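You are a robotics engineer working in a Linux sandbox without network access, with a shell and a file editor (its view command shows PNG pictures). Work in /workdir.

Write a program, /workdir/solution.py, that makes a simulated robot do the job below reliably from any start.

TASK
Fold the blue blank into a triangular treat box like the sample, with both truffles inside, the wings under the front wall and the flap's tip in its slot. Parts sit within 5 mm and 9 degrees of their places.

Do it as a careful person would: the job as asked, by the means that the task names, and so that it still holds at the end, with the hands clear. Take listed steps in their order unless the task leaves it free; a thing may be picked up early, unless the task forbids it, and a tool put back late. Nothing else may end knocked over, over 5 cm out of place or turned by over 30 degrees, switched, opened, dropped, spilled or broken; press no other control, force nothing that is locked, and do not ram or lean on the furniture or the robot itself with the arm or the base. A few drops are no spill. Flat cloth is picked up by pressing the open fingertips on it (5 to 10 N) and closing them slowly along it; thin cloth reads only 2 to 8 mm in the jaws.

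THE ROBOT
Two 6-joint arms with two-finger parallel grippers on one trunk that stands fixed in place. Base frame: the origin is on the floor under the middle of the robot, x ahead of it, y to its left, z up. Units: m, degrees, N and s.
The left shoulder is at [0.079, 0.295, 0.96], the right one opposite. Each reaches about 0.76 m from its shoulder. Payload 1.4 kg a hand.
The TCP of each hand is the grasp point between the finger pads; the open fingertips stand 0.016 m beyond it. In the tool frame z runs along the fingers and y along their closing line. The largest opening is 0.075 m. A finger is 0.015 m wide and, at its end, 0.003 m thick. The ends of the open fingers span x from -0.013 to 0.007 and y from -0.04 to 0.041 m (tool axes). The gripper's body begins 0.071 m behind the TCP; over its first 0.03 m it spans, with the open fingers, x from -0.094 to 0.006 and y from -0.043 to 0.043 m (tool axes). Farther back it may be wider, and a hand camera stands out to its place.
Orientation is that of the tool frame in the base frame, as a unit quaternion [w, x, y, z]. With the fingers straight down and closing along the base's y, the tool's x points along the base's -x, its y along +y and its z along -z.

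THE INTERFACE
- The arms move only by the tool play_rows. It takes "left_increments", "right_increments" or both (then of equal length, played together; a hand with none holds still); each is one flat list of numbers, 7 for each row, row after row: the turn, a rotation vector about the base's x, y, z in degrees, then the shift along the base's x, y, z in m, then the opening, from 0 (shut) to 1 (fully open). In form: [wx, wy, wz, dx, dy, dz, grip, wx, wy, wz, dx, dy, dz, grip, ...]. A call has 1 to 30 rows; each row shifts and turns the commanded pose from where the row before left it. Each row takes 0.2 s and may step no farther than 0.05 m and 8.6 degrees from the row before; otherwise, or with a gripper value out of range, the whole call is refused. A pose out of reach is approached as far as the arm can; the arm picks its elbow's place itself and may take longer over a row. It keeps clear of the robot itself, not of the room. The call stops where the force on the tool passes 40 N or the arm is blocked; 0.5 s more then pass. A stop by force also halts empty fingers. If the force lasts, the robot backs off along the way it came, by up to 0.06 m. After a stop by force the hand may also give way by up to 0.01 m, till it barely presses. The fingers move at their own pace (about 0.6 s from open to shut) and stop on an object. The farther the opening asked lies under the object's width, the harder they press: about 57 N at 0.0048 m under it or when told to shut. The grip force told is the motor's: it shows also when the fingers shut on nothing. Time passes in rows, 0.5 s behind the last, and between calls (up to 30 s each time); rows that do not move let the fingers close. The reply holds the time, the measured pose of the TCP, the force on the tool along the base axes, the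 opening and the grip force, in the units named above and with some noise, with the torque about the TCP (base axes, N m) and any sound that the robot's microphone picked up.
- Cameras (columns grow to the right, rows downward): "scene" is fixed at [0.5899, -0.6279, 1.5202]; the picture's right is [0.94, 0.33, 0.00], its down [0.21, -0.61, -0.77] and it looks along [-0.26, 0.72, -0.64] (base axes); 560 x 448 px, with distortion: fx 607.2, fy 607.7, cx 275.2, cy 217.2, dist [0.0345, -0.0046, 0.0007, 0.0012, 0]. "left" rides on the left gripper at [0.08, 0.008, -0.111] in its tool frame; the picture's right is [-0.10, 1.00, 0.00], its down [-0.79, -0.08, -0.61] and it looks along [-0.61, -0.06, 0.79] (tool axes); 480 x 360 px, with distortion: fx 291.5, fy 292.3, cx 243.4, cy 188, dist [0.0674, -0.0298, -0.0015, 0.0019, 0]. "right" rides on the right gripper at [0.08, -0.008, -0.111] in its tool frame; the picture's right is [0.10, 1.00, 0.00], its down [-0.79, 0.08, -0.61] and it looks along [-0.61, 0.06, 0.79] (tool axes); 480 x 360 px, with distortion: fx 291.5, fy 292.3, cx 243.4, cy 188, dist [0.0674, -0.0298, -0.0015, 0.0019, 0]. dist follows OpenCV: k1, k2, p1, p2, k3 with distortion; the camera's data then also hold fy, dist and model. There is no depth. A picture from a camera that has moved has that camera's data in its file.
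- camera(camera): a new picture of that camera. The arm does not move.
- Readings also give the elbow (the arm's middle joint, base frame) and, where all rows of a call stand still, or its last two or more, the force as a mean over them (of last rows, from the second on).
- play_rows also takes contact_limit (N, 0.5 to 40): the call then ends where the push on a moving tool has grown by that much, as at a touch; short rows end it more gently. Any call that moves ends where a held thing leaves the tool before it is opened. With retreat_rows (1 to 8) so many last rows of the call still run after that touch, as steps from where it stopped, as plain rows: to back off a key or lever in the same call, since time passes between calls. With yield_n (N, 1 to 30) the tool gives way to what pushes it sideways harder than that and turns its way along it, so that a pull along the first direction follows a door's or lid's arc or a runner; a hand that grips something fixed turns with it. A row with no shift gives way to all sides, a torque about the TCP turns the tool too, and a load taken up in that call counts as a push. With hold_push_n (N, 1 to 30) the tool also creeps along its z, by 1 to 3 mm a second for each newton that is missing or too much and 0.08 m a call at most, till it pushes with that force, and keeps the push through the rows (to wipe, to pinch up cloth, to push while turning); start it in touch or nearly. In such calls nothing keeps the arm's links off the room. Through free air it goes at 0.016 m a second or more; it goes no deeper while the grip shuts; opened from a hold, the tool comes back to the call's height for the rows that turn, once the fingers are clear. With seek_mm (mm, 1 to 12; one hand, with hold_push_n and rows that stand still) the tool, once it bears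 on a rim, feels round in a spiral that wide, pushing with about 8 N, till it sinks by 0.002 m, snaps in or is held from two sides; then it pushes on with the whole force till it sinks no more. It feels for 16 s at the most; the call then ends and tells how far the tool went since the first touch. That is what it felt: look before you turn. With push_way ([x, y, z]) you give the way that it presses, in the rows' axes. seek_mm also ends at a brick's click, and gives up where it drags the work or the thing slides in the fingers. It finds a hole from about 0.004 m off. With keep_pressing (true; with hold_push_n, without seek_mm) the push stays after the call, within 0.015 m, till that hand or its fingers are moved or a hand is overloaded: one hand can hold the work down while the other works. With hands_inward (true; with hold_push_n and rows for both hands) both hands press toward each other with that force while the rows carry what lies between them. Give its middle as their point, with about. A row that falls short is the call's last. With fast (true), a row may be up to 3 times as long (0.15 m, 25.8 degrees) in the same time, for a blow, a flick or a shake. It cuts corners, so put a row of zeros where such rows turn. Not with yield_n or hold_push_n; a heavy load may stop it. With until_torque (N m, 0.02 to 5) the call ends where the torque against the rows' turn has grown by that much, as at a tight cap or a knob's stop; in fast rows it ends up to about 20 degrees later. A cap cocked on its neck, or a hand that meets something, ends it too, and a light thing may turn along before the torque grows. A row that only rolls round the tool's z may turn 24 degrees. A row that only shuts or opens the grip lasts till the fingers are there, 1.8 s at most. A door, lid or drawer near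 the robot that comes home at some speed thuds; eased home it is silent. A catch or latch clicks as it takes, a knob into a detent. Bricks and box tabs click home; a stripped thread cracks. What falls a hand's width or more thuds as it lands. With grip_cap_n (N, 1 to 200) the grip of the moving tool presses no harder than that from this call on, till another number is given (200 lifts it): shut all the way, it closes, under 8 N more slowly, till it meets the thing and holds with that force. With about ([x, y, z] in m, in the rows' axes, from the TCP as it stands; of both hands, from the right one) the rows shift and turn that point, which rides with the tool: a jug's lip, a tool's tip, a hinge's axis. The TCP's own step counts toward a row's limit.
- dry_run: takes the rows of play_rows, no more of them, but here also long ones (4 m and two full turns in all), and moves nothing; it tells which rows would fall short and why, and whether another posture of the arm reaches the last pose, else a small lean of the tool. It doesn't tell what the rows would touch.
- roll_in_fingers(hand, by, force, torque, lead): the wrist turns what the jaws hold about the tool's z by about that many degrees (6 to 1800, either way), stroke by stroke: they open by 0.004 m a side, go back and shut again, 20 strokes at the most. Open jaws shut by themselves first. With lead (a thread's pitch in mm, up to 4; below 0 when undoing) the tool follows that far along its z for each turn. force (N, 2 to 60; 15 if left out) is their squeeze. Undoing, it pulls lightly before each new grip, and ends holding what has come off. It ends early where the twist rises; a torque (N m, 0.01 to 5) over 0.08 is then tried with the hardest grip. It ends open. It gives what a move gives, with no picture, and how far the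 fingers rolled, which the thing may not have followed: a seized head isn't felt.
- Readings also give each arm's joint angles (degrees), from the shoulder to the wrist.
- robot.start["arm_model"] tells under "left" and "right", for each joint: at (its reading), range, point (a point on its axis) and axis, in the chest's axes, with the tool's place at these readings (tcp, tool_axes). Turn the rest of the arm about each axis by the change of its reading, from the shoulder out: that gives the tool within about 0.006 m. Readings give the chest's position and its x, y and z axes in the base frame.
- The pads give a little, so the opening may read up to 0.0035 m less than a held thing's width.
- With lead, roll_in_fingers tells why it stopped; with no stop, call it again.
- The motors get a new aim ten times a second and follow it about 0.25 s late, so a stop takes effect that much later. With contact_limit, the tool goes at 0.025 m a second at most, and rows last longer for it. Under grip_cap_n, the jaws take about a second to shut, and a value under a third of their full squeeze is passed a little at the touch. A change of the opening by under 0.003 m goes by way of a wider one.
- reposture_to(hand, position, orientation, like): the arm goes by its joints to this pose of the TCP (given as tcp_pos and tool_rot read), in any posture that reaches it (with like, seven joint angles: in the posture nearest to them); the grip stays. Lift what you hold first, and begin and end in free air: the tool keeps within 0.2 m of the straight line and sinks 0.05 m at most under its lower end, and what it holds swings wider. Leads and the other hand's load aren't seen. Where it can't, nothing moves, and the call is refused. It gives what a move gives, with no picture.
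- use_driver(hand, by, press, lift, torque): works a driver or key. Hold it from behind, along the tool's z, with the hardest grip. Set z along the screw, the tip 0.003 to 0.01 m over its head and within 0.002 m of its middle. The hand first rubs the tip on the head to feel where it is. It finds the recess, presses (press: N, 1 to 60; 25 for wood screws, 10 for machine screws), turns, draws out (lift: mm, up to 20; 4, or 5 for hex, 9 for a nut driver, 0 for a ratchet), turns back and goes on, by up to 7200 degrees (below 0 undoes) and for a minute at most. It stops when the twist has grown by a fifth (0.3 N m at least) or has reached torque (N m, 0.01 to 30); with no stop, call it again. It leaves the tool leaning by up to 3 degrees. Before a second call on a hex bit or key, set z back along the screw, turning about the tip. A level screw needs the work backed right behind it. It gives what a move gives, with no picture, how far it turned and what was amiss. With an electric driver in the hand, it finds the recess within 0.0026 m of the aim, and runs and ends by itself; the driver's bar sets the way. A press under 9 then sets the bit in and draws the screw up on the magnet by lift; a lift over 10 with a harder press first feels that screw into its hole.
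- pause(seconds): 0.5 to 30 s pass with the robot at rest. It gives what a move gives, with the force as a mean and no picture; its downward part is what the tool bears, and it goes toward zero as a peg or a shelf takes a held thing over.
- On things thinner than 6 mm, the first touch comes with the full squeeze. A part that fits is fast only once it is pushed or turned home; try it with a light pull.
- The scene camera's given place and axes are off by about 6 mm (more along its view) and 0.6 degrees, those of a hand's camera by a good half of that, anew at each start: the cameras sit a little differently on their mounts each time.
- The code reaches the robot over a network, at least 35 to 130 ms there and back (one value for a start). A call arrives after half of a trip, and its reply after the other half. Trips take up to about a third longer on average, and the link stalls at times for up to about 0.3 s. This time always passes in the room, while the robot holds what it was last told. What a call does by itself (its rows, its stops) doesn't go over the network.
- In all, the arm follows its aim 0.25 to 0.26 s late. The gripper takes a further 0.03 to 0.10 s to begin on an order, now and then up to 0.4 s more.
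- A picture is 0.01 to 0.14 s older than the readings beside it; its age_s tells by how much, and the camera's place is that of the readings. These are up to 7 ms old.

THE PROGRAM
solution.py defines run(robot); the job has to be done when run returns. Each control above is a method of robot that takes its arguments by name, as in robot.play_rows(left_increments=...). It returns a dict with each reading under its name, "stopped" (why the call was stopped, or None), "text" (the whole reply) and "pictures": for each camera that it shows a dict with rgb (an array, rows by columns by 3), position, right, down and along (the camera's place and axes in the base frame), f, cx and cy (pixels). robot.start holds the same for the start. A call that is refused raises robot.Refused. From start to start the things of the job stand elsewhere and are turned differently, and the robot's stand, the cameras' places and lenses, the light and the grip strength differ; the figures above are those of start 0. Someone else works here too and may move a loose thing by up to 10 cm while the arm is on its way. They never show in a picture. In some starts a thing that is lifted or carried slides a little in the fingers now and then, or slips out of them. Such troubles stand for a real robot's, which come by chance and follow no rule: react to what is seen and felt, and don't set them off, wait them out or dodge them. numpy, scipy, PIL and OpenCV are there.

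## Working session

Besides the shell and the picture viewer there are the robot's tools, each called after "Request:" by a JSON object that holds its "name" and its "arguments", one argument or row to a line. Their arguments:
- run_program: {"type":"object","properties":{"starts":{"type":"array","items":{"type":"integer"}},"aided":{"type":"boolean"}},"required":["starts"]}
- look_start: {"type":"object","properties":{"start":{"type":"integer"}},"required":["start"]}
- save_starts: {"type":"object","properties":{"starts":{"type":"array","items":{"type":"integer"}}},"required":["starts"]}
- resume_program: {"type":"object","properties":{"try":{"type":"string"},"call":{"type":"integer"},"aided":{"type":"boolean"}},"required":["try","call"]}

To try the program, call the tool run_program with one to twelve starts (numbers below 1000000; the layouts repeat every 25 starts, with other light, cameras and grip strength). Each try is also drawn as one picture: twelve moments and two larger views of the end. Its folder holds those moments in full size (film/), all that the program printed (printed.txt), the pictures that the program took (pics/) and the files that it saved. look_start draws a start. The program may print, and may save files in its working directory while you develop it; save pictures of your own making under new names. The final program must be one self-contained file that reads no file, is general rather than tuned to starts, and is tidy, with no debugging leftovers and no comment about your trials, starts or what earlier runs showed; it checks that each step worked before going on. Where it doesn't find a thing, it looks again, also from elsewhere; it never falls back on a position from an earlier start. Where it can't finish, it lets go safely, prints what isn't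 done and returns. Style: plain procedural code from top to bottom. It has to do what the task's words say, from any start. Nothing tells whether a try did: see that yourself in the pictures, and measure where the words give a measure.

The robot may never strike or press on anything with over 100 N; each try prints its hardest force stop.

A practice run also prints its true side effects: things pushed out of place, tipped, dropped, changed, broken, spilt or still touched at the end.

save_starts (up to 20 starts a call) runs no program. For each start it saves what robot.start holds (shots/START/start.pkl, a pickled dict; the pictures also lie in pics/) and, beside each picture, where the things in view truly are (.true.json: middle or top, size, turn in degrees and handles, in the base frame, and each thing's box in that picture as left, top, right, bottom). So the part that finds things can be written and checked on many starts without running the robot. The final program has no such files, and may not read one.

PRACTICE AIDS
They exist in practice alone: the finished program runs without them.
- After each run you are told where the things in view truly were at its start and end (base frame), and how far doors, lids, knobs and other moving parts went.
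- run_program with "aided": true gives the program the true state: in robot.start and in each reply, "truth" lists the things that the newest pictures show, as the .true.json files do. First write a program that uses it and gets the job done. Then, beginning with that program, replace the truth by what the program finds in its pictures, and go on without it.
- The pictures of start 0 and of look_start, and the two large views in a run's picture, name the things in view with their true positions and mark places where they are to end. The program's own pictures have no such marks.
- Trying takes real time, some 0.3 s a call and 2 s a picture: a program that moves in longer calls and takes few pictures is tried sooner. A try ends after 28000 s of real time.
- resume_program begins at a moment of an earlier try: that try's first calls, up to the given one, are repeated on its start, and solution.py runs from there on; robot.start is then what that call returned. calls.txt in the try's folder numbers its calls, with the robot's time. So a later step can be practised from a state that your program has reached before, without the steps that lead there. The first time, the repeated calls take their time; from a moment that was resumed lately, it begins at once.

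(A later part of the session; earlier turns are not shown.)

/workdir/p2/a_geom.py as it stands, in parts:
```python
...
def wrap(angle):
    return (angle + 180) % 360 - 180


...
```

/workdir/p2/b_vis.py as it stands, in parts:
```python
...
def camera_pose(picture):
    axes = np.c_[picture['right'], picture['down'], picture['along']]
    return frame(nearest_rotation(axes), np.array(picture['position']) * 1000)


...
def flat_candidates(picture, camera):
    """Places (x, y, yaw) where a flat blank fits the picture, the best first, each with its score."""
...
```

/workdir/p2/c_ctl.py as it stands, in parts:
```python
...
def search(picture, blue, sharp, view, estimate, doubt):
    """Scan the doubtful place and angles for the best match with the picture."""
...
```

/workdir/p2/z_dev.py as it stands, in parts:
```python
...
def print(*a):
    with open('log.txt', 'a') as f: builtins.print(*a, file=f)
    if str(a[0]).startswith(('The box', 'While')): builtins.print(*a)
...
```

```bash
cd /workdir && ls runs/096_start135/pics | grep scene; head -20 runs/096_start135/log.txt; ls shots/102; ls shots/102/pics; cat shots/102/pics/*scene.true.json | head -60
```

```text
000_scene.json
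000_scene.png
014_scene.json
014_scene.png
030_scene.json
030_scene.png
Ll 14 False   j [0. 0. 0.] [535 -36  52] T 473 157 18  
Ll 16 False 25/100 b46.1 x2 j [0. 0. 0.] [535 -36  52] T 473 157 18  
Ll 18 False   j [0. 0. 0.] [535 -36  52] T 473 157 18  
Ll 20 False 4/130 b50.2 x2 j [0. 0. 0.] [535 -36  52] T 473 157 18  
Ll 22 False   j [0. 0. 0.] [535 -36  52] T 473 157 18  
Ll 26 False   j [0. 0. 0.] [511 -15  52] T 473 157 18  
Ll 28 True 87/87 b38.9  j [ -44.5 -228.     0.5] [491 153  16] T 473 157 18  
Ll 30 True 144/145 b9.4  j [ 6.6 -4.2  0.2] [484 155  18] T 473 157 18  
Ll 32 True 137/137 b2.8  j [-1.4 -1.8 -0.9] [483 156  18] T 473 157 18  
CHECKPOINT found 32
Ll 34 True 193/193 b2.3  j [ 1.4 -1.6  1.1] [483 156  18] T 473 157 18  
Ll 37 True 167/167 b1.8  j [ 6.3  7.3 -0.7] [480 110  51] T 470 114 52  
Ll 39 True 112/113 b1.6  j [1.5 0.7 0.1] [480 110  51] T 470 114 52  
  down -0.5 -0.09 45 w 64.8 f 0.0 F [ 0.3  0.2 23.5] tip [27.6  7.2 -1.1] 
  caught 46 w 54.3 f 8.4 F [-0.4 -0.2 22. ] tip [27.7  7.9 -0.9] 
  leaned 48 w 48.0 f 0.1 F [-3.8 -0.3 22.2] tip [11.8  9.  16.9] T 469 111 52 Lend=10
Ll 52 True 158/158 b1.7  j [ 3.7 -4.7 -1.2] [474 110  52] T 464 111 52  
Ll 54 True 80/80 b1.8  j [ 0.5  0.6 -0.2] [474 110  52] T 464 111 52  
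Ll 57 True 172/172 b1.9  j [-5.8 -3.2  0.3] [480 127  63] T 471 126 62  
Ll 59 True 107/108 b1.7  j [-0.2 -0.1  0.8] [480 127  63] T 471 126 62  
pics
start.pkl
000_left.json
000_left.png
000_left.true.json
000_right.json
000_right.png
000_right.true.json
000_scene.json
000_scene.png
000_scene.true.json
{"time_s": 0.0, "things": [{"name": "blue box blank", "centre": [0.497, 0.161, 0.751], "size": [0.1, 0.07, 0.002], "yaw": -24.0, "tilt": 0, "foot_top_z": [0.75, 0.751], "box": [338, 259, 396, 309]}, {"name": "gold truffle", "centre": [0.423, -0.058, 0.764], "size": [0.025, 0.025, 0.02], "yaw": -75.0, "tilt": 0, "foot_top_z": [0.754, 0.773], "box": [225, 301, 242, 318]}, {"name": "gold truffle", "centre": [0.436, -0.099, 0.764], "size": [0.025, 0.025, 0.02], "yaw": -81.0, "tilt": 0, "foot_top_z": [0.754, 0.773], "box": [206, 318, 223, 336]}, {"name": "ruler", "centre": [0.42, -0.48, 0.751], "size": [0.21, 0.034, 0.003], "yaw": -10.0, "tilt": 0, "foot_top_z": [0.75, 0.753]}, {"name": "blue box blank left wing", "centre": [0.411, 0.171, 0.751], "handles": [[0.41, 0.166, 0.751]], "moves": "turns", "axis": [-0.59, 0.81, 0.0], "pivot": [0.418, 0.179, 0.751], "now": 0.0, "shut_open": [90.0, 0.0], "box": [328, 242, 347, 263]}, {"name": "blue box blank left end", "centre": [0.434, 0.189, 0.751], "moves": "turns", "axis": [0.41, 0.91, 0.0], "pivot": [0.452, 0.182, 0.751], "now": 0.0, "shut_open": [90.0, 0.0], "box": [338, 240, 375, 265]}, {"name": "blue box blank front", "centre": [0.469, 0.098, 0.751], "handles": [[0.443, 0.081, 0.751]], "moves": "turns", "axis": [-0.91, 0.41, 0.0], "pivot": [0.483, 0.129, 0.751], "now": 0.0, "shut_open": [120.0, 0.0], "box": [300, 265, 355, 315]}, {"name": "blue box blank back", "centre": [0.526, 0.226, 0.751], "moves": "turns", "axis": [0.91, -0.41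, 0.0], "pivot": [0.511, 0.193, 0.751], "now": 0.0, "shut_open": [120.0, 0.0], "box": [376, 253, 438, 302]}, {"name": "blue box blank right end", "centre": [0.56, 0.133, 0.751], "moves": "turns", "axis": [-0.41, -0.91, 0.0], "pivot": [0.543, 0.141, 0.751], "now": 0.0, "shut_open": [90.0, 0.0], "box": [357, 301, 395, 333]}, {"name": "truffle dish", "centre": [0.432, -0.071, 0.754], "size": [0.13, 0.08, 0.008], "yaw": -81.0, "tilt": 0, "foot_top_z": [0.75, 0.758], "box": [186, 287, 272, 356]}, {"name": "blue box blank right wing", "centre": [0.562, 0.103, 0.751], "handles": [[0.559, 0.1, 0.751]], "moves": "turns", "axis": [-0.99, -0.1, 0.0], "pivot": [0.563, 0.114, 0.751], "now": 0.0, "shut_open": [90.0, 0.0], "box": [352, 310, 386, 333]}, {"name": "blue box blank flap", "centre": [0.548, 0.274, 0.751], "moves": "turns", "axis": [0.91, -0.41, 0.0], "pivot": [0.541, 0.259, 0.751], "now": 0.0, "shut_open": [120.0, 0.0], "box": [415, 253, 453, 295]}, {"name": "kitchen scale tare button", "centre": [0.604, -0.515, 0.769], "handles": [[0.604, -0.515, 0.771]], "moves": "slides", "axis": [0.0, 0.0, -1.0], "now": -0.0, "shut_open": [0.0, 0.002]}, {"name": "blue box blank tip", "centre": [0.561, 0.303, 0.751], "moves": "turns", "axis": [0.91, -0.41, 0.0], "pivot": [0.559, 0.299, 0.751], "now": 0.0, "shut_open": [90.0, 0.0], "box": [448, 266, 457, 273]}, {"name": "base of the mint box", "centre": [0.673, 0.193, 0.774], "moves": "turns", "axis": [-0.52, -0.85, 0.0], "pivot": [0.666, 0.198, 0.75], "now": -0.0, "shut_open": [0.0, 19.0]}]}
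```

```bash
cd /workdir && cat p2/d_fold.py
```

```text
# ---------------------------------------------------------------- creasing, with the left hand
# The fingers close across the crease: the inner one is on the parent's side, the outer one
# beyond the panel. Lean is their turn about the crease, tilt their slant along it.

TILTS = (8, 12, 16, 20, 25, 30, 35, 40)
JAW_STEP = 3.5  # smaller changes of the opening go by way of a wider one
LENGTH = {'front': 68, 'back': 73, 'flap': 44.5, 'tip': 9.1, 'left end': 58.4, 'right end': 58.4}


def outward(H):
    """+1 if the frame's y points away from the left shoulder, else -1."""
    return 1 if H[:2, 1] @ (H[:2, 3] - state['left']['point'][0][:2]) > 0 else -1


def fingers(H, x, y, z, lean, tilt, side):
    """The pose with the middle of the fingertips at x, y, z in a crease's frame."""
    return H @ shift(x, y, z) @ turn_y(-lean) @ turn_z(90 * side) @ turn_y(-tilt) @ DOWN


def astride(name, inner, y, lean, opening, tilt, lift=0):
    """The pose with the inner fingertip at x = inner on the parent, pressed flat on the table."""
    H = blank()['base'] @ CREASE[name]
    x, z = inner + opening / 2 * cos(lean), lift + 0.04 * tilt + opening / 2 * sin(lean)
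    return fingers(H, x, y, z, lean, tilt, outward(H))


def view_of(hand, point, height, lean=0):
    """A pose at that height which has the point in the free part of the hand camera's picture."""
    def pose(tilt):
        far = (height / cos(lean) - 32 * sin(tilt)) / (cos(tilt) - 0.35 * sin(tilt))
        return (shift(*point) @ turn_z(heading(hand, point)[0] + lean) @ turn_x(lean) @ turn_y(-tilt) @ DOWN
                @ shift(0.35 * far - 32, 0, -far))
    return pose(choose(hand, lambda tilt: [pose(tilt)], range(8, 50, 4), 'a view'))


def survey(hand='left', opening=FULL_OPENING):
    """Look at the whole blank from above; if need be from other sides too, searching ever wider."""
    for higher, lean, *wider in ((0, 0, 60, 25), (25, 20, 130, 50), (90, 0, 130, 180), (90, -20, 200, 180), (150, 0, 0, 0)):
        travel(hand, view_of(hand, blank()['base'][:3, 3], free_height() + higher, lean), opening)
        if look(hand):
            return
        may_have_moved(*wider)
    raise Trouble('the blank is not to be seen')


def back_off(hand, distance=30):
    pose = tip_pose(hand, 'aim')
    move(hand, *[eased(hand, pose @ shift(z=-d)) for d in (distance / 2, distance)], still=1)


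def aim(hand, pose, opening, height=None):
    """Go to a pose near the blank and look from there; pose() follows the estimate."""
    for _ in range(3):
        travel(hand, eased(hand, pose()), opening, height)
        if not look(hand):
            break
        if np.linalg.norm(gap(tip_pose(hand), pose())[:3]) < 20:
            return
    raise Trouble('the blank is not where it was')


def pushed(spot, way, angle):
    """How the flat blank moves in its own frame when its edge is pushed at spot until it has turned by angle."""
    middle, gyration = np.array([0, 11]), 75
    lever = (spot[0] - middle[0]) * sin(way) - (spot[1] - middle[1]) * cos(way)
    pivot = shift(*(middle + gyration ** 2 / lever * np.array([-sin(way), cos(way)])))
    return pivot @ turn_z(np.sign(lever) * angle) @ inv(pivot)


def place_of(T):
    return np.array([*T[:2, 3], np.degrees(np.arctan2(T[1, 0], T[0, 0]))])


def push_flat(cost):
    """Push an edge of the flat blank along the table with a finger's inner face, to the place of least cost."""
    edges = [((50, -90), 180), ((38, -103), 90), ((50, 95), 180), ((25, 134.2), -137)]
    edges += [((86, -37.8), 120), ((84, 14), -120)] if max(map(angle_of, ENDS)) < 4 else []
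    edges += [((-x, y), 180 - way) for (x, y), way in edges]
    edges = [((x, y), way) for (x, y), way in edges
             if apply(blank()['base'], (x - 10 * cos(way), y - 10 * sin(way), 0))[0] > state['home'][0] - 85]
    pushes = sorted(((spot, way, angle) for spot, way in edges for angle in (10, 20, 32)),
                    key=lambda push: cost(place_of(blank()['base'] @ pushed(*push))))

    def poses(option):
        (spot, way, angle), lean, tilt = option
        edge = shift(*spot) @ turn_z(way + 180)
        side = outward(blank()['base'] @ pushed(spot, way, angle / 2) @ edge)
        stops = [(0, 10, 35), (0, 10, 0)] + [(a, -12 * (a > 0), 0) for a in np.linspace(0, angle, 5)]
        return [fingers(blank()['base'] @ pushed(spot, way, a) @ edge, x - 20 * cos(lean), 0, z + 20 * sin(lean),
                        -lean, tilt, side) for a, x, z in stops]
    options = [(push, *slant) for push in pushes[:12] for slant in ((10, 10), (10, 25), (28, 10), (28, 25), (10, 40))]
    option = choose('left', poses, options, 'the blank')
    aim('left', lambda: poses(option)[0], 40)
    move('left', *poses(option)[1:], press=5, step=8)
    state['estimate'][PLACE] = way_to(place_of(blank()['base'] @ pushed(*option[0])))[-1]
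    may_have_moved(20 + option[0][2] / 2, 8 + option[0][2] / 2)
    survey()


def lift(name):
    """First fold of a flat end: catch its point against the pinned crease and lean the hand over."""
    length, y = LENGTH[name], 5 * outward(crease(name))
    tilt = choose('left', lambda t: [astride(name, 0, y, lean, length, t) for lean in (0, 28, 56)], TILTS, 'the ' + name)
    opening = min(FULL_OPENING, length + 6)
    inner, lean = length + 2.5 - opening, -0.5
    aim('left', lambda: astride(name, inner, y, 0, opening, tilt, 35 + height_of(name)), opening)
    move('left', astride(name, inner, y, lean, opening, tilt, 6))
    settle('left')
    for _ in range(7):
        pressed = astride(name, inner, y, lean, opening, tilt)
        move('left', pressed, press=20, still=3)
        uneven = state['left']['torque'] @ crease(name)[:3, 1] / (0.01 * opening) - 0.1
        st('down %.1f %.2f' % (lean, uneven), name=name)
        if abs(uneven) < 0.3:
            break
        lean -= np.clip(uneven * 0.75, -0.8, 0.8)
    for cap, still in ((5, 6), (9, 2)):
        try:
            grip('left', opening - 15, still, cap)
        except Slipped:
            move('left', pressed, press=20, cap=5)
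        st('caught', name=name)
        if state['left']['width'] < opening - 2.5:
            break
    inner, poses = length - 0.5 - state['left']['width'], []
    for angle in np.arange(8, 57, 8):
        x, z = length * cos(angle) - min(inner, 0), length * sin(angle)
        poses.append(astride(name, inner, y, lean + np.degrees(np.arctan2(z, x)), np.hypot(x, z) - max(inner, 0), tilt))
    move('left', *poses, press=20, turn=8.4, still=0, cap=10)
    st('leaned', cam='left', name=name)
    regardless(lambda: move('left', poses[-1], opening=min(FULL_OPENING, state['left']['width'] + 10), still=1))
    back_off('left')
    expect(name, rest_angle(angle), 10)
    may_have_moved(8, 4)


def check_pinch(name):
    """Shut jaws with card between them read a little wider, or squeeze harder, than empty ones."""
    arm = state['left']
    if arm['width'] > 3 or arm['width'] < 0.1 and arm['squeeze'] < 1.12 * arm['empty squeeze']:
        state['doubt'][name] = 20
        raise Trouble('the fingers missed the ' + name)


def slope_of(*names):
    return sum(angle_of(n) for n in names)


def at_tip(way, tilt, drop=0, spot=None):
    """The pose that pinches the tip near its crease, the fingers at this angle to the table."""
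    H = crease('tip') @ turn_y(slope_of('back', 'flap')) @ shift(z=-drop)
    spot = way if spot is None else spot
    return fingers(H, 3.5 * cos(spot), 0, 3.5 * sin(spot), way - 90, tilt, outward(H))


def inspect_tip(expected):
    """Look at the tip nearly edge-on, where its angle shows best."""
    def pose(tilt):
        return at_tip(min(130, slope_of('back', 'flap') + expected + 22), tilt) @ shift(z=-35)
    tilt = choose('left', lambda t: [pose(t)], TILTS, 'the tip')
    state['doubt'].update(flap=8, back=6)
    expect('tip', expected, 20)
    aim('left', lambda: pose(tilt), 30)
    expect('tip', expected, 25)
    if not look('left'):
        raise Trouble('the tip is not to be seen')
    expect('tip', angle_of('tip'), 0.5)


def turn_tip(deepest, last, height):
    """Pinch the tip, which stands off the table, turn it to the deepest slope at that height, and back to the last."""
    def around(tilt):
        return at_tip(first, tilt, spot=slope_of('back', 'flap', 'tip'))
    first, drop = max(42, slope_of('back', 'flap', 'tip')), crease('tip')[2, 3] - TABLE - height
    tilt = choose('left', lambda t: [around(t) @ shift(z=-20), around(t), at_tip(deepest, t, drop)], TILTS, 'the tip')
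    aim('left', lambda: around(tilt) @ shift(z=-35), 30)
    move('left', around(tilt) @ shift(z=-12), opening=16, step=10)
    settle('left')
    look('left')
    move('left', around(tilt), step=5)
    settle('left')
    st('around', cam='left', name='tip')
    grip('left', 0)
    st('pinched', cam='left', name='tip')
    check_pinch('tip')
    there = [at_tip(first + (deepest - first) * t, tilt, drop * min(1, 1.5 * t)) for t in np.linspace(0.1, 1, 12)]
    back = [at_tip(deepest + (last - deepest) * t, tilt, drop * (1 - t)) for t in np.linspace(0.2, 1, 5)]
    move('left', *there, turn=8)
    st('rolled', cam='left', name='tip')
    move('left', *back, turn=8, still=1)
    grip('left', 10, still=2)
    back_off('left')
    may_have_moved(10, 5)


def held(name, depth, y, angle, tilt, side, place=None, lag=0):
    """The pose that pinches a panel at this angle, depth from its crease; lag turns the hand on about the pinch."""
    moved = np.eye(4) if place is None else shift(place[0], place[1], TABLE) @ turn_z(place[2]) @ inv(blank()['base'])
    return fingers(moved @ crease(name), depth * cos(angle), y, depth * sin(angle), angle - 90 + lag, tilt, side)


def reach_for(name, length, y, angle, tilt, side):
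    """The pose from which the fingers slide over a raised panel's edge."""
    return held(name, length, y, angle_of(name), tilt, side, lag=angle - angle_of(name)) @ shift(z=-8)


def pinch(name, length, y, tilt, side, angle, opening=24):
    """Take a raised panel by its edge, bringing it to the given angle; gives the depth of the pinch from the crease."""
    def approach():
        now = angle_of(name)
        slant, inset = angle - now, min(14, (length * sin(now) - 6) / sin(angle))
        along, aside = inset / cos(slant), inset * np.tan(np.radians(abs(slant)))
        return held(name, length - along, y, now, tilt, side, lag=slant), aside, along
    aim('left', lambda: approach()[0] @ shift(z=-45), 30)
    pose, spread, inset = approach()
    across = np.sign(angle - angle_of(name)) * np.sign(pose[:3, 1] @ crease(name)[:3, 0])
    pose = pose @ shift(y=across * spread / 2)
    move('left', pose @ shift(z=-15), pose, opening=spread + opening, step=10)
    settle('left', 1.5)
    st('around', cam='left', name=name)
    if off_aim('left') > 6:
        raise Trouble('the fingers did not get around the ' + name)
    depth = length - inset
    steps = [held(name, depth, y, a, tilt, side, lag=angle - a) for a in np.linspace(angle_of(name), angle, 4)]
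    move('left', *steps, opening=[spread + 3, max(spread / 2, 0), 0, 0], step=30, still=3)
    st('pinched', cam='left', name=name)
    check_pinch(name)
    return depth


def let_go(name, expected, spread):
    """Release a pinched panel, and see from straight behind its edge where it has sprung to."""
    grip('left', 14, still=2)
    back_off('left', 40)
    expect(name, expected, spread)
    may_have_moved(15, 8)
    look('left')


def fold(name, depths):
    """Pinch a lifted panel and bend it over; the table holds the base."""
    side, length, start = outward(crease(name)), LENGTH[name], max(52, angle_of(name))
    deepest, tilt = choose('left', lambda option: [reach_for(name, length, 0, start, option[1], side)] + [
        held(name, length - 14, 0, a, option[1], side) for a in (start, 90, option[0])],
        [(deepest, tilt) for deepest in depths for tilt in TILTS], 'the ' + name)
    depth = pinch(name, length, 0, tilt, side, start, 14)
    move('left', *[held(name, depth, 0, a, tilt, side) for a in np.linspace(start, deepest, 14)], press=1, turn=8, still=3)
    st('folded', cam='left', name=name)
    move('left', *[held(name, depth, 0, a, tilt, side) for a in np.linspace(deepest, rest_angle(deepest), 10)], turn=8)
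    let_go(name, rest_angle(deepest), 6)


def way_to(place, count=8):
    """Places of the blank from where it is to the given one."""
    now = state['estimate'][PLACE]
    return np.linspace(now, (*place[:2], now[2] + wrap(place[2] - now[2])), count)


def carry(place, ends=ENDS):
    """Pinch a standing end behind its wing and slide the blank toward a place, as far as the arm can in one grip."""
    def poses(option):
        share, angle, tilt, name, y, side = option
        return [reach_for(name, 46, y, angle_of(name), tilt, side)] + [
            held(name, 32, y, a, tilt, side, stop) for a, stop in zip([angle_of(name)] + [angle] * share, way_to(place, 7))]
    options = [(share, angle, tilt, name, 11 * back, side * back) for share in (6, 5, 4, 3) for angle in (100, 90, 110)
               for tilt, side in ((0, 1), (12, 1), (25, -1), (35, -1)) for name, back in zip(ENDS, (-1, 1))
               if name in ends and angle_of(name) > 60]
    share, angle, tilt, name, y, side = choose('left', poses, options, 'the blank\'s next place')
    depth = pinch(name, 46, y, tilt, side, angle_of(name))
    stops = way_to(place, 13)[:2 * share + 1]
    move('left', *[held(name, depth, y, angle, tilt, side, stop) for stop in stops], turn=6, step=10)
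    state['estimate'][PLACE] = stops[-1]
    let_go(name, min(angle, max(angle_of(name), 90)), 8)


def raise_wall(name):
    """Pinch the near end and tip the base over a long wall's crease; the table holds that wall."""
    def poses(option):
        deepest, turn, tilt, side = option
        place = state['estimate'][PLACE] + (0, 0, turn)
        H = panel_frames(place, np.zeros(len(FOLDS)))['base'] @ CREASE[name]
        turned = held('left end', 32, -11, 97, tilt, side, place)
        return [reach_for('left end', 46, -11, angle_of('left end'), tilt, side), held('left end', 32, -11, 97, tilt, side),
                *[H @ turn_y(a) @ inv(H) @ turned for a in np.linspace(0, deepest, 8)]]
    depths, grips = ((54,), ((12, -1), (17, -1))) if name == 'back' else ((66, 58), ((35, 1), (45, 1), (0, -1), (-10, -1)))
    options = [(deepest, turn, *hold) for deepest in depths for hold in grips for turn in (0, 8, -8, 16, -16)]
    deepest, turn, tilt, side = option = choose('left', poses, options, 'the ' + name)
    pinch('left end', 46, -11, tilt, side, angle_of('left end'))
    path = poses(option)[1:]
    move('left', *path, turn=8)
    st('tipped %s' % (option,), cam='left')
    move('left', *path[:0:-1], turn=8)
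    state['estimate'][PLACE] += (0, 0, turn)
    expect(name, rest_angle(deepest), 8)
    let_go('left end', 92, 8)
    state['doubt'][name] = 6


def on_wing(name, angle, end_angle):
    """The pose that pinches a wing, the fingers pointing down its crease, with the wing and its end at these angles."""
    end = PANELS[name][0]
    H = crease(end) @ turn_y(-end_angle) @ inv(CREASE[end]) @ CREASE[name]
    up = np.sign(H[2, 1])
    return H @ turn_y(-angle) @ shift(16, up * 9) @ turn_x(-90 * up) @ DOWN @ turn_y(6)


def fold_wing(name):
    """Pinch the wing of a standing end and roll it inward, pressing the blank on the table so that it stays.

    The end leans outward meanwhile, or the wing's corner would meet the base."""
    end = PANELS[name][0]

    def through(*keys):
        return [on_wing(name, *key) for a, b in zip(keys, keys[1:])
                for key in np.linspace(a, b, 2 + int(np.hypot(*np.subtract(b, a)) / 8))[1:]]

    def there(deepest):
        now = angle_of(name), angle_of(end)
        return [on_wing(name, *now) @ shift(z=-22), on_wing(name, *now),
                *through(now, (max(now[0], 50), now[1]), (125, 73), (deepest, 73))]

    def back(deepest):
        return through((deepest, 73), (125, 75), (rest_angle(deepest) + 4, 100))
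    deepest = choose('left', lambda d: there(d) + back(d), (158, 152, 146, 140), 'the ' + name)
    aim('left', lambda: there(deepest)[0] @ shift(z=-23), 24)
    path, way_back = there(deepest), back(deepest)
    move('left', *path[:2], opening=16, step=10)
    settle('left', 1.5)
    st('around %s' % (deepest,), cam='left', name=name)
    grip('left', 0)
    st('pinched', name=name)
    check_pinch(name)
    state['doubt'][name] = 40
    move('left', *path[1:], press=8, turn=8.4)
    st('rolled %d' % deepest, cam='left', name=name)
    expect(name, rest_angle(deepest), 20)
    move('left', *way_back, press=8, turn=8.4, still=0)
    move('left', way_back[-1], still=1)
    st('back', cam='left', name=name)
    state['doubt'][end] = 3
    let_go(name, rest_angle(deepest) - 4, 12)


def scoop_path(name, deepest):
    """Where the inner finger pins the parent, the (lean, opening) of each row, and the angle reached."""
    length, first = LENGTH[name], angle_of(name)
    pinned = min(FULL_OPENING - 4 - length * cos(first), max(length + 3, 28))
    deepest = min(deepest, np.degrees(np.arccos(max(-1, (1 - pinned) / length))))
    keys = [(2, pinned + max(0, length * cos(first)) + 4)]
    for angle in np.arange(first + 10, 100, 10):
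        x, z = pinned + length * cos(angle), length * sin(angle)
        lean = np.degrees(np.arctan2(z, x) - np.arcsin(length * sin(first) / np.hypot(x, z)))
        if first < 55 and angle - lean < 62:
            keys.append((lean, x * cos(lean) + z * sin(lean) - 2))
    touch, over = max(6, min(pinned, length) / 2), -1 if name == 'tip' else CARD / 2
    for x, z in ((0, min(12, length / 2)), (touch * cos(deepest), touch * sin(deepest) + over)):
        keys.append((np.degrees(np.arctan2(z, pinned + x)), np.hypot(z, pinned + x)))
    leans, openings = np.array(keys[::-1]).T
    steps = np.linspace(openings[-1], openings[0], 1 + max(2, int((openings[-1] - openings[0]) / JAW_STEP)))
    return pinned, list(zip(np.interp(steps, np.maximum.accumulate(openings), leans), steps)), deepest


def scoop(name, y, deepest):
    """Pin the parent with one finger and sweep a raised panel over with the other."""
    def poses(tilt):
        pinned, rows, _ = scoop_path(name, deepest)
        return [astride(name, -pinned, y, *row, tilt) for row in (rows[0], max(rows))]
    tilt = choose('left', poses, TILTS, 'the ' + name)
    aim('left', lambda: shift(z=height_of(name) + 25) @ poses(tilt)[0], FULL_OPENING)
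    pinned, rows, reached = scoop_path(name, deepest)
    path, openings = [astride(name, -pinned, y, *row, tilt) for row in rows], [row[1] for row in rows]
    move('left', shift(z=6) @ path[0], opening=openings[0], step=12)
    settle('left')
    move('left', path[0], press=10, still=1)
    st('pinned %.0f reach %.0f' % (pinned, reached), name=name)
    move('left', *path[1:], opening=openings[1:], press=10, turn=4, still=4, cap=6)
    st('scooped', cam='left', name=name)
    move('left', *path[-3::-2], path[0], opening=openings[-3::-2] + openings[:1], press=10, turn=8, still=1)
    move('left', eased('left', shift(z=max(height_of(name), LENGTH[name]) + 15) @ path[0]), still=0)
    expect(name, max(angle_of(name), rest_angle(reached)), 6)
    may_have_moved(6, 3)
```

View /workdir/runs/096_start135/pics/014_scene.png

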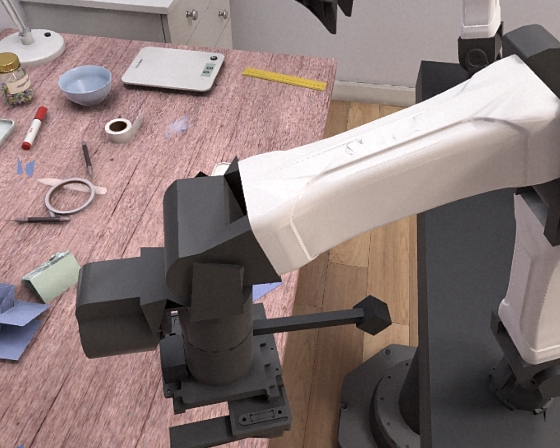

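```bash
cd /workdir && ls runs | wc -l; ls runs/*/pics/*scene.png | wc -l; cat runs/096_start135/pics/014_scene.json; cat p2/z_dev.py; cat mk2.sh
```

```text
164
190
{"position": [0.2918, 0.6191, 1.4415], "right": [-0.9849, -0.1729, 0.0], "down": [-0.1259, 0.717, -0.6856], "along": [0.1185, -0.6753, -0.728], "f": 521.0, "cx": 275.2, "cy": 217.2, "fy": 521.4, "dist": [0.0345, -0.0046, 0.0007, 0.0012, 0], "model": "radial", "age_s": 0.04}# ---------------------------------------------------------------- DEV
import pickle
np.set_printoptions(precision=1, suppress=True, linewidth=200)
DEV = dict(calls=0, truth={}, n=0)
import builtins
def print(*a):
    with open('log.txt', 'a') as f: builtins.print(*a, file=f)
    if str(a[0]).startswith(('The box', 'While')): builtins.print(*a)
class Spy:
    def __init__(s, robot): s.robot = robot; s.start = robot.start; s.Refused = getattr(robot, 'Refused', Exception); s.note(robot.start)
    def note(s, r):
        k = 0
        for t in r.get('truth') or []:
            n = t['name'].replace('blue box blank ', '')
            if 'truffle' in n and 'dish' not in n: n += str(k); k += 1
            DEV['truth'][n] = t
        if r.get('pictures'): DEV['pic'] = r['pictures']
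        if 'left_tcp_pos' in r: DEV['last'] = {k: v for k, v in r.items() if k not in ('pictures', 'truth')}
    def __getattr__(s, name):
        def f(**k):
            r = getattr(s.robot, name)(**k); DEV['calls'] += 1; s.note(r)
            t = r.get('text', '')
            with open('forces.txt', 'a') as o:
                for h in HANDS:
                    if h + '_increments' in k: builtins.print(DEV['calls'], h[0], 'F', np.array(r[h + '_ft_force']), 'q', np.array(r[h + '_joint angles'])[JOINTS], 'p', np.array(r[h + '_tcp_pos']) * 1000, 'w', r[h + '_width'], (r.get('stopped') or '')[:40], file=o)
            if r.get('stopped'): print('   STOP', DEV['calls'], r['stopped'][:70], r['left_width'], r['left_gripper_force'])
            for w in ('out of reach', 'click', 'thud', 'slid', 'slip'):
                if w in t: print('   !!', DEV['calls'], [l for l in t.split('\n') if w in l][0][:160])
            return r
        return f
def tr():
    T = DEV['truth']
    if 'blue box blank' not in T: return ''
    b = T['blue box blank']
    return 'T %.0f %.0f %.0f %s' % (*np.array(b['centre'][:2]) * 1000, b['yaw'], 't%.0f ' % b['tilt'] if b['tilt'] > .9 else '') + angles_line(T)
def angles_line(T):
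    old = DEV.setdefault('shown', {}); new = {n: T[n]['now'] for n in FOLDS if n in T and abs(T[n]['now'] - old.get(n, 0)) > 1.2}; old.update(new)
    return ' '.join('%s=%.0f' % (short(n), a) for n, a in new.items())
def short(n): return n.replace('left ', 'L').replace('right ', 'R')
def where(h, name=None): return (inv(crease(name) if name else blank()['base']) @ tip_pose(h))[:3, 3]
def st(tag, h='left', cam=None, name=None):
    if cam: state['robot'].camera(camera=cam)
    print(' ', tag, DEV['calls'], 'w %.1f f %.1f' % (state[h]['width'], state[h]['squeeze']), 'F', np.array(DEV['last'][h + '_ft_force']), 'tip', where(h, name), tr() if cam else '')
_look = look
def draw_fit(f):
    im = cv2.resize(f['picture']['rgb'][..., ::-1], None, fx=2, fy=2, interpolation=cv2.INTER_CUBIC); cam, fr = f['view']
    for n in NAMES: cv2.polylines(im, [np.round((project(f['picture'], cam, apply(fr[n], OUTLINE[n])) + .5) * 2 * 8 - 4).astype(np.int32)], True, (0, 255, 255), 1, cv2.LINE_AA, 3)
    good = np.zeros(len(f['pixels']), bool); good[f['found']] = np.abs(f['miss']) < 1.5
    for p, g in zip(f['pixels'], good): cv2.circle(im, tuple(np.round((p + .5) * 2).astype(int).tolist()), 2, (0, 200, 0) if g else (0, 0, 255), -1)
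    return im
def errs():
    T = DEV['truth']
    return ' '.join('%s%+.0f' % (short(n), angle_of(n) - T[n]['now']) for n in FOLDS if n in T and abs(angle_of(n) - T[n]['now']) > (9 if n == 'tip' or 'wing' in n else 3.5))
def look(hand):
    import copy, gzip
    old = where(hand); state.pop('fits', None); before = copy.deepcopy({k: v for k, v in state.items() if k != 'robot'})
    ok = _look(hand); fits = state.pop('fits', [])
    f = ([f for f in fits if f['x'] is state['estimate']] or fits or [None])[-1]
    print('L' + hand[0], DEV['calls'], ok, '%d/%d b%.1f' % (f['matched'].sum(), f['shown'].sum(), f['blur']) if f else '', 'x2' * (len(fits) > 1), 'j', where(hand) - old, np.round(state['estimate'][PLACE]).astype(int),
          tr() or ' '.join('%s=%.0f' % (short(n), angle_of(n)) for n in FOLDS if abs(angle_of(n)) > 1.5), 'ERR ' + errs() if errs() else '')
    if f: cv2.imwrite('fit_%03d.jpg' % DEV['calls'], draw_fit(f))
    pickle.dump((hand, before, DEV['pic'], DEV['truth']), gzip.open('look_%03d.pkl' % DEV['calls'], 'wb', 1))
    return ok
def checkpoint(name):
    print('CHECKPOINT', name, DEV['calls']); pickle.dump(({k: v for k, v in state.items() if k != 'robot'}, DEV), open('ck_%s.pkl' % name, 'wb'))
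def begin(robot, resume=None):
    if resume:
        import glob
        a, b = pickle.load(open(glob.glob('/workdir/runs/%s*/ck_%s.pkl' % resume)[0], 'rb')); state.update(a); DEV.update(b); state['robot'] = Spy(robot); [state[h].setdefault('press', 0) for h in HANDS]
    else: _set_up(Spy(robot))
_set_up = set_up
def set_up(robot): begin(robot, RESUME)
RESUME = None
def bootstrap(robot, number, inside=2):
    class Start:
        start = {**pickle.load(open('/workdir/shots/%d/start.pkl' % number, 'rb')), **robot.start}
        Refused = robot.Refused
        def __getattr__(s, n): return getattr(robot, n)
    _set_up(Spy(Start())); r = state['robot']
    for c in ('left', 'right', 'scene'): r.camera(camera=c)
    T = DEV['truth']; b = T['blue box blank']
    state['estimate'][PLACE] = (*np.array(b['centre'][:2]) * 1000, b['yaw'])
    state['estimate'][ANGLES] = [T[n]['now'] if n in T else 90 for n in FOLDS]
    state['home'] = state['estimate'][PLACE][:2].copy(); state['closing place'] = np.array([*state['home'], -26])
    state['left']['empty squeeze'] = 45; state['inside'] = [np.zeros(3)] * inside
    for h in HANDS[::-1]: calibrate_camera(h)
    for h in HANDS: get_bearings(h); park(h)

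def probe(tag, name, h='left'):
    keep = {k: (state[k].copy()) for k in ('estimate', 'covariance', 'doubt')}
    rd = inv(crease(name)) @ tip_pose(h)
    state['covariance'] = state['covariance'] + np.diag([0, 0, 0, 1.5, 1, 1] * 2 + [1, 1, .3] + [0] * 8) ** 2
    ok = _look(h); state.pop('fits', None)
    T = inv(crease(name)) @ tip_pose(h); w = state[h]['width']
    def d(T):
        y = T[:3, 1] * np.sign(T[0, 1]); a, b = T[:3, 3] + y * w / 2, T[:3, 3] - y * w / 2
        return 'A %.1f %.1f B %.1f %.1f lean %.1f' % (a[0], a[2], b[0], b[2], np.degrees(np.arctan2(y[2], y[0])))
    print(' ', tag, DEV['calls'], ok, 'w %.1f f %.1f' % (w, state[h]['squeeze']), 'F', crease(name)[:3, :3].T @ np.array(DEV['last'][h + '_ft_force']),
          'Ty %.2f' % (crease(name)[:3, 1] @ np.array(DEV['last'][h + '_torque'])), '| read', d(rd), '| cam', d(T), 'dq', (state['estimate'] - keep['estimate'])[ERRORS[h]], 'ang %.0f' % DEV['truth'].get(name, {}).get('now', -1))
    state.update(keep)
#!/bin/bash
cd /workdir; cat p2/a_geom.py p2/b_vis.py p2/c_ctl.py p2/d_fold.py p2/d_shut.py p2/d_fill.py p2/e_job.py p2/z_dev.py $1 > solution.py; python3 -m py_compile solution.py
```

```bash
cd /workdir && cat > t23.py <<'EOF'
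import glob, json, re, cv2, numpy as np, os
from PIL import Image
exec(open('p2/a_geom.py').read()); exec(open('p2/b_vis.py').read())
def load(p):
    d = json.load(open(p[:-4] + '.json')); d['rgb'] = np.array(Image.open(p).convert('RGB')); return d
for run in sorted(glob.glob('runs/09[356]_*')):
    log = open(run + '/log.txt').read()
    m = re.search(r'T (\d+) (-?\d+) (-?\d+)', log); T = np.array(m.groups(), float)
    out = []
    for p in sorted(glob.glob(run + '/pics/*scene.png'))[:2]:
        pic = load(p); c = flat_candidates(pic, camera_pose(pic))[0]
        out.append('%s %.2f e%3.0f %4.0f' % (os.path.basename(p)[:3], c[0], np.linalg.norm(np.array(c[1][:2]) - T[:2]), wrap(c[1][2] - T[2])))
    print(run[5:], np.round(pic['position'], 2), T, ' | '.join(out))
EOF
python3 t23.py
```

```text
093_start110 [ 0.89 -0.59  1.41] [473. 157.  18.] 000 0.91 e  4    2 | 016 0.91 e  4    2
093_start111 [1.04 0.28 1.38] [510. 149.  18.] 000 0.91 e  8   -2 | 014 0.91 e  8   -2
093_start112 [1.09 0.39 1.41] [557. 214.  14.] 000 0.94 e 11   -2 | 014 0.94 e 11   -2
093_start113 [0.84 0.33 1.6 ] [461. 222.  30.] 000 0.93 e  3   -2 | 014 0.93 e  3   -2
093_start114 [0.84 0.51 1.61] [488. 209.  36.] 000 0.94 e  9    0 | 014 0.94 e  9    0
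093_start115 [1.12 0.27 1.56] [554. 160.  37.] 000 0.93 e 16   -1 | 014 0.93 e 16   -1
093_start127 [0.83 0.48 1.48] [497. 161. -24.] 000 0.96 e 15    0 | 014 0.96 e 15    0
093_start132 [0.84 0.43 1.56] [490.  87.   3.] 000 0.94 e 11    1 | 014 0.94 e 11    1
095_start116 [0.91 0.18 1.69] [501.  81.   1.] 000 0.93 e 10   -1 | 014 0.93 e 10   -1
095_start117 [ 0.41 -0.64  1.6 ] [421. 110.   6.] 000 0.93 e  9   -2 | 014 0.93 e  9   -2
095_start118 [ 0.85 -0.57  1.6 ] [523.  42.   5.] 000 0.94 e  3   -1 | 014 0.94 e  3   -1
095_start119 [1.01 0.41 1.52] [496.  51. -17.] 000 0.92 e  7    1 | 017 0.92 e  7    1
095_start120 [0.8  1.09 1.56] [555. 146.   6.] 000 0.93 e  4   -2 | 014 0.93 e  4   -2
095_start121 [0.42 0.65 1.62] [474. 194.  12.] 000 0.91 e 30    0 | 014 0.52 e 29   -4
095_start122 [0.83 0.38 1.59] [480. 201. -25.] 000 0.95 e 17    1 | 014 0.94 e 17    1
095_start123 [1.02 0.61 1.42] [483. 168.  17.] 000 0.93 e  6   -1 | 014 0.93 e  6   -1
095_start124 [ 0.87 -0.57  1.49] [493. 107.   4.] 000 0.95 e 10    0 | 014 0.95 e 10    0
095_start125 [0.96 0.26 1.51] [469. 188.  14.] 000 0.93 e  7   -2 | 014 0.93 e  7   -2
096_start126 [ 0.84 -0.75  1.33] [524.  85.  20.] 000 0.95 e  4    0 | 014 0.95 e  4    0
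096_start128 [ 1.08 -0.44  1.47] [490.  89.   5.] 000 0.91 e 21    3 | 014 0.91 e 21    3
096_start129 [1.04 0.38 1.54] [534.  86.   8.] 000 0.95 e  9    0 | 014 0.95 e  9    0
096_start130 [ 1.06 -0.31  1.45] [482. 144.  26.] 000 0.89 e 16    2 | 014 0.89 e 16    2
096_start131 [0.25 0.56 1.6 ] [539.  97. -16.] 000 0.96 e 10    0 | 016 0.56 e 10    0
096_start133 [0.87 0.46 1.61] [545. 135.  24.] 000 0.95 e  9    0 | 014 0.95 e  9    0
096_start134 [1.12 0.35 1.36] [522.   7.  32.] 000 0.89 e 15    0 | 014 0.89 e 15    0
096_start135 [0.29 0.62 1.44] [473. 157.  18.] 000 0.92 e  6    2 | 014 0.19 e203   34
096_start136 [0.47 0.61 1.69] [510. 149.  18.] 000 0.91 e  1   -2 | 014 0.85 e  1   -2
096_start137 [1.04 0.39 1.59] [557. 214.  14.] 000 0.93 e  7   -2 | 014 0.94 e  7   -2
```

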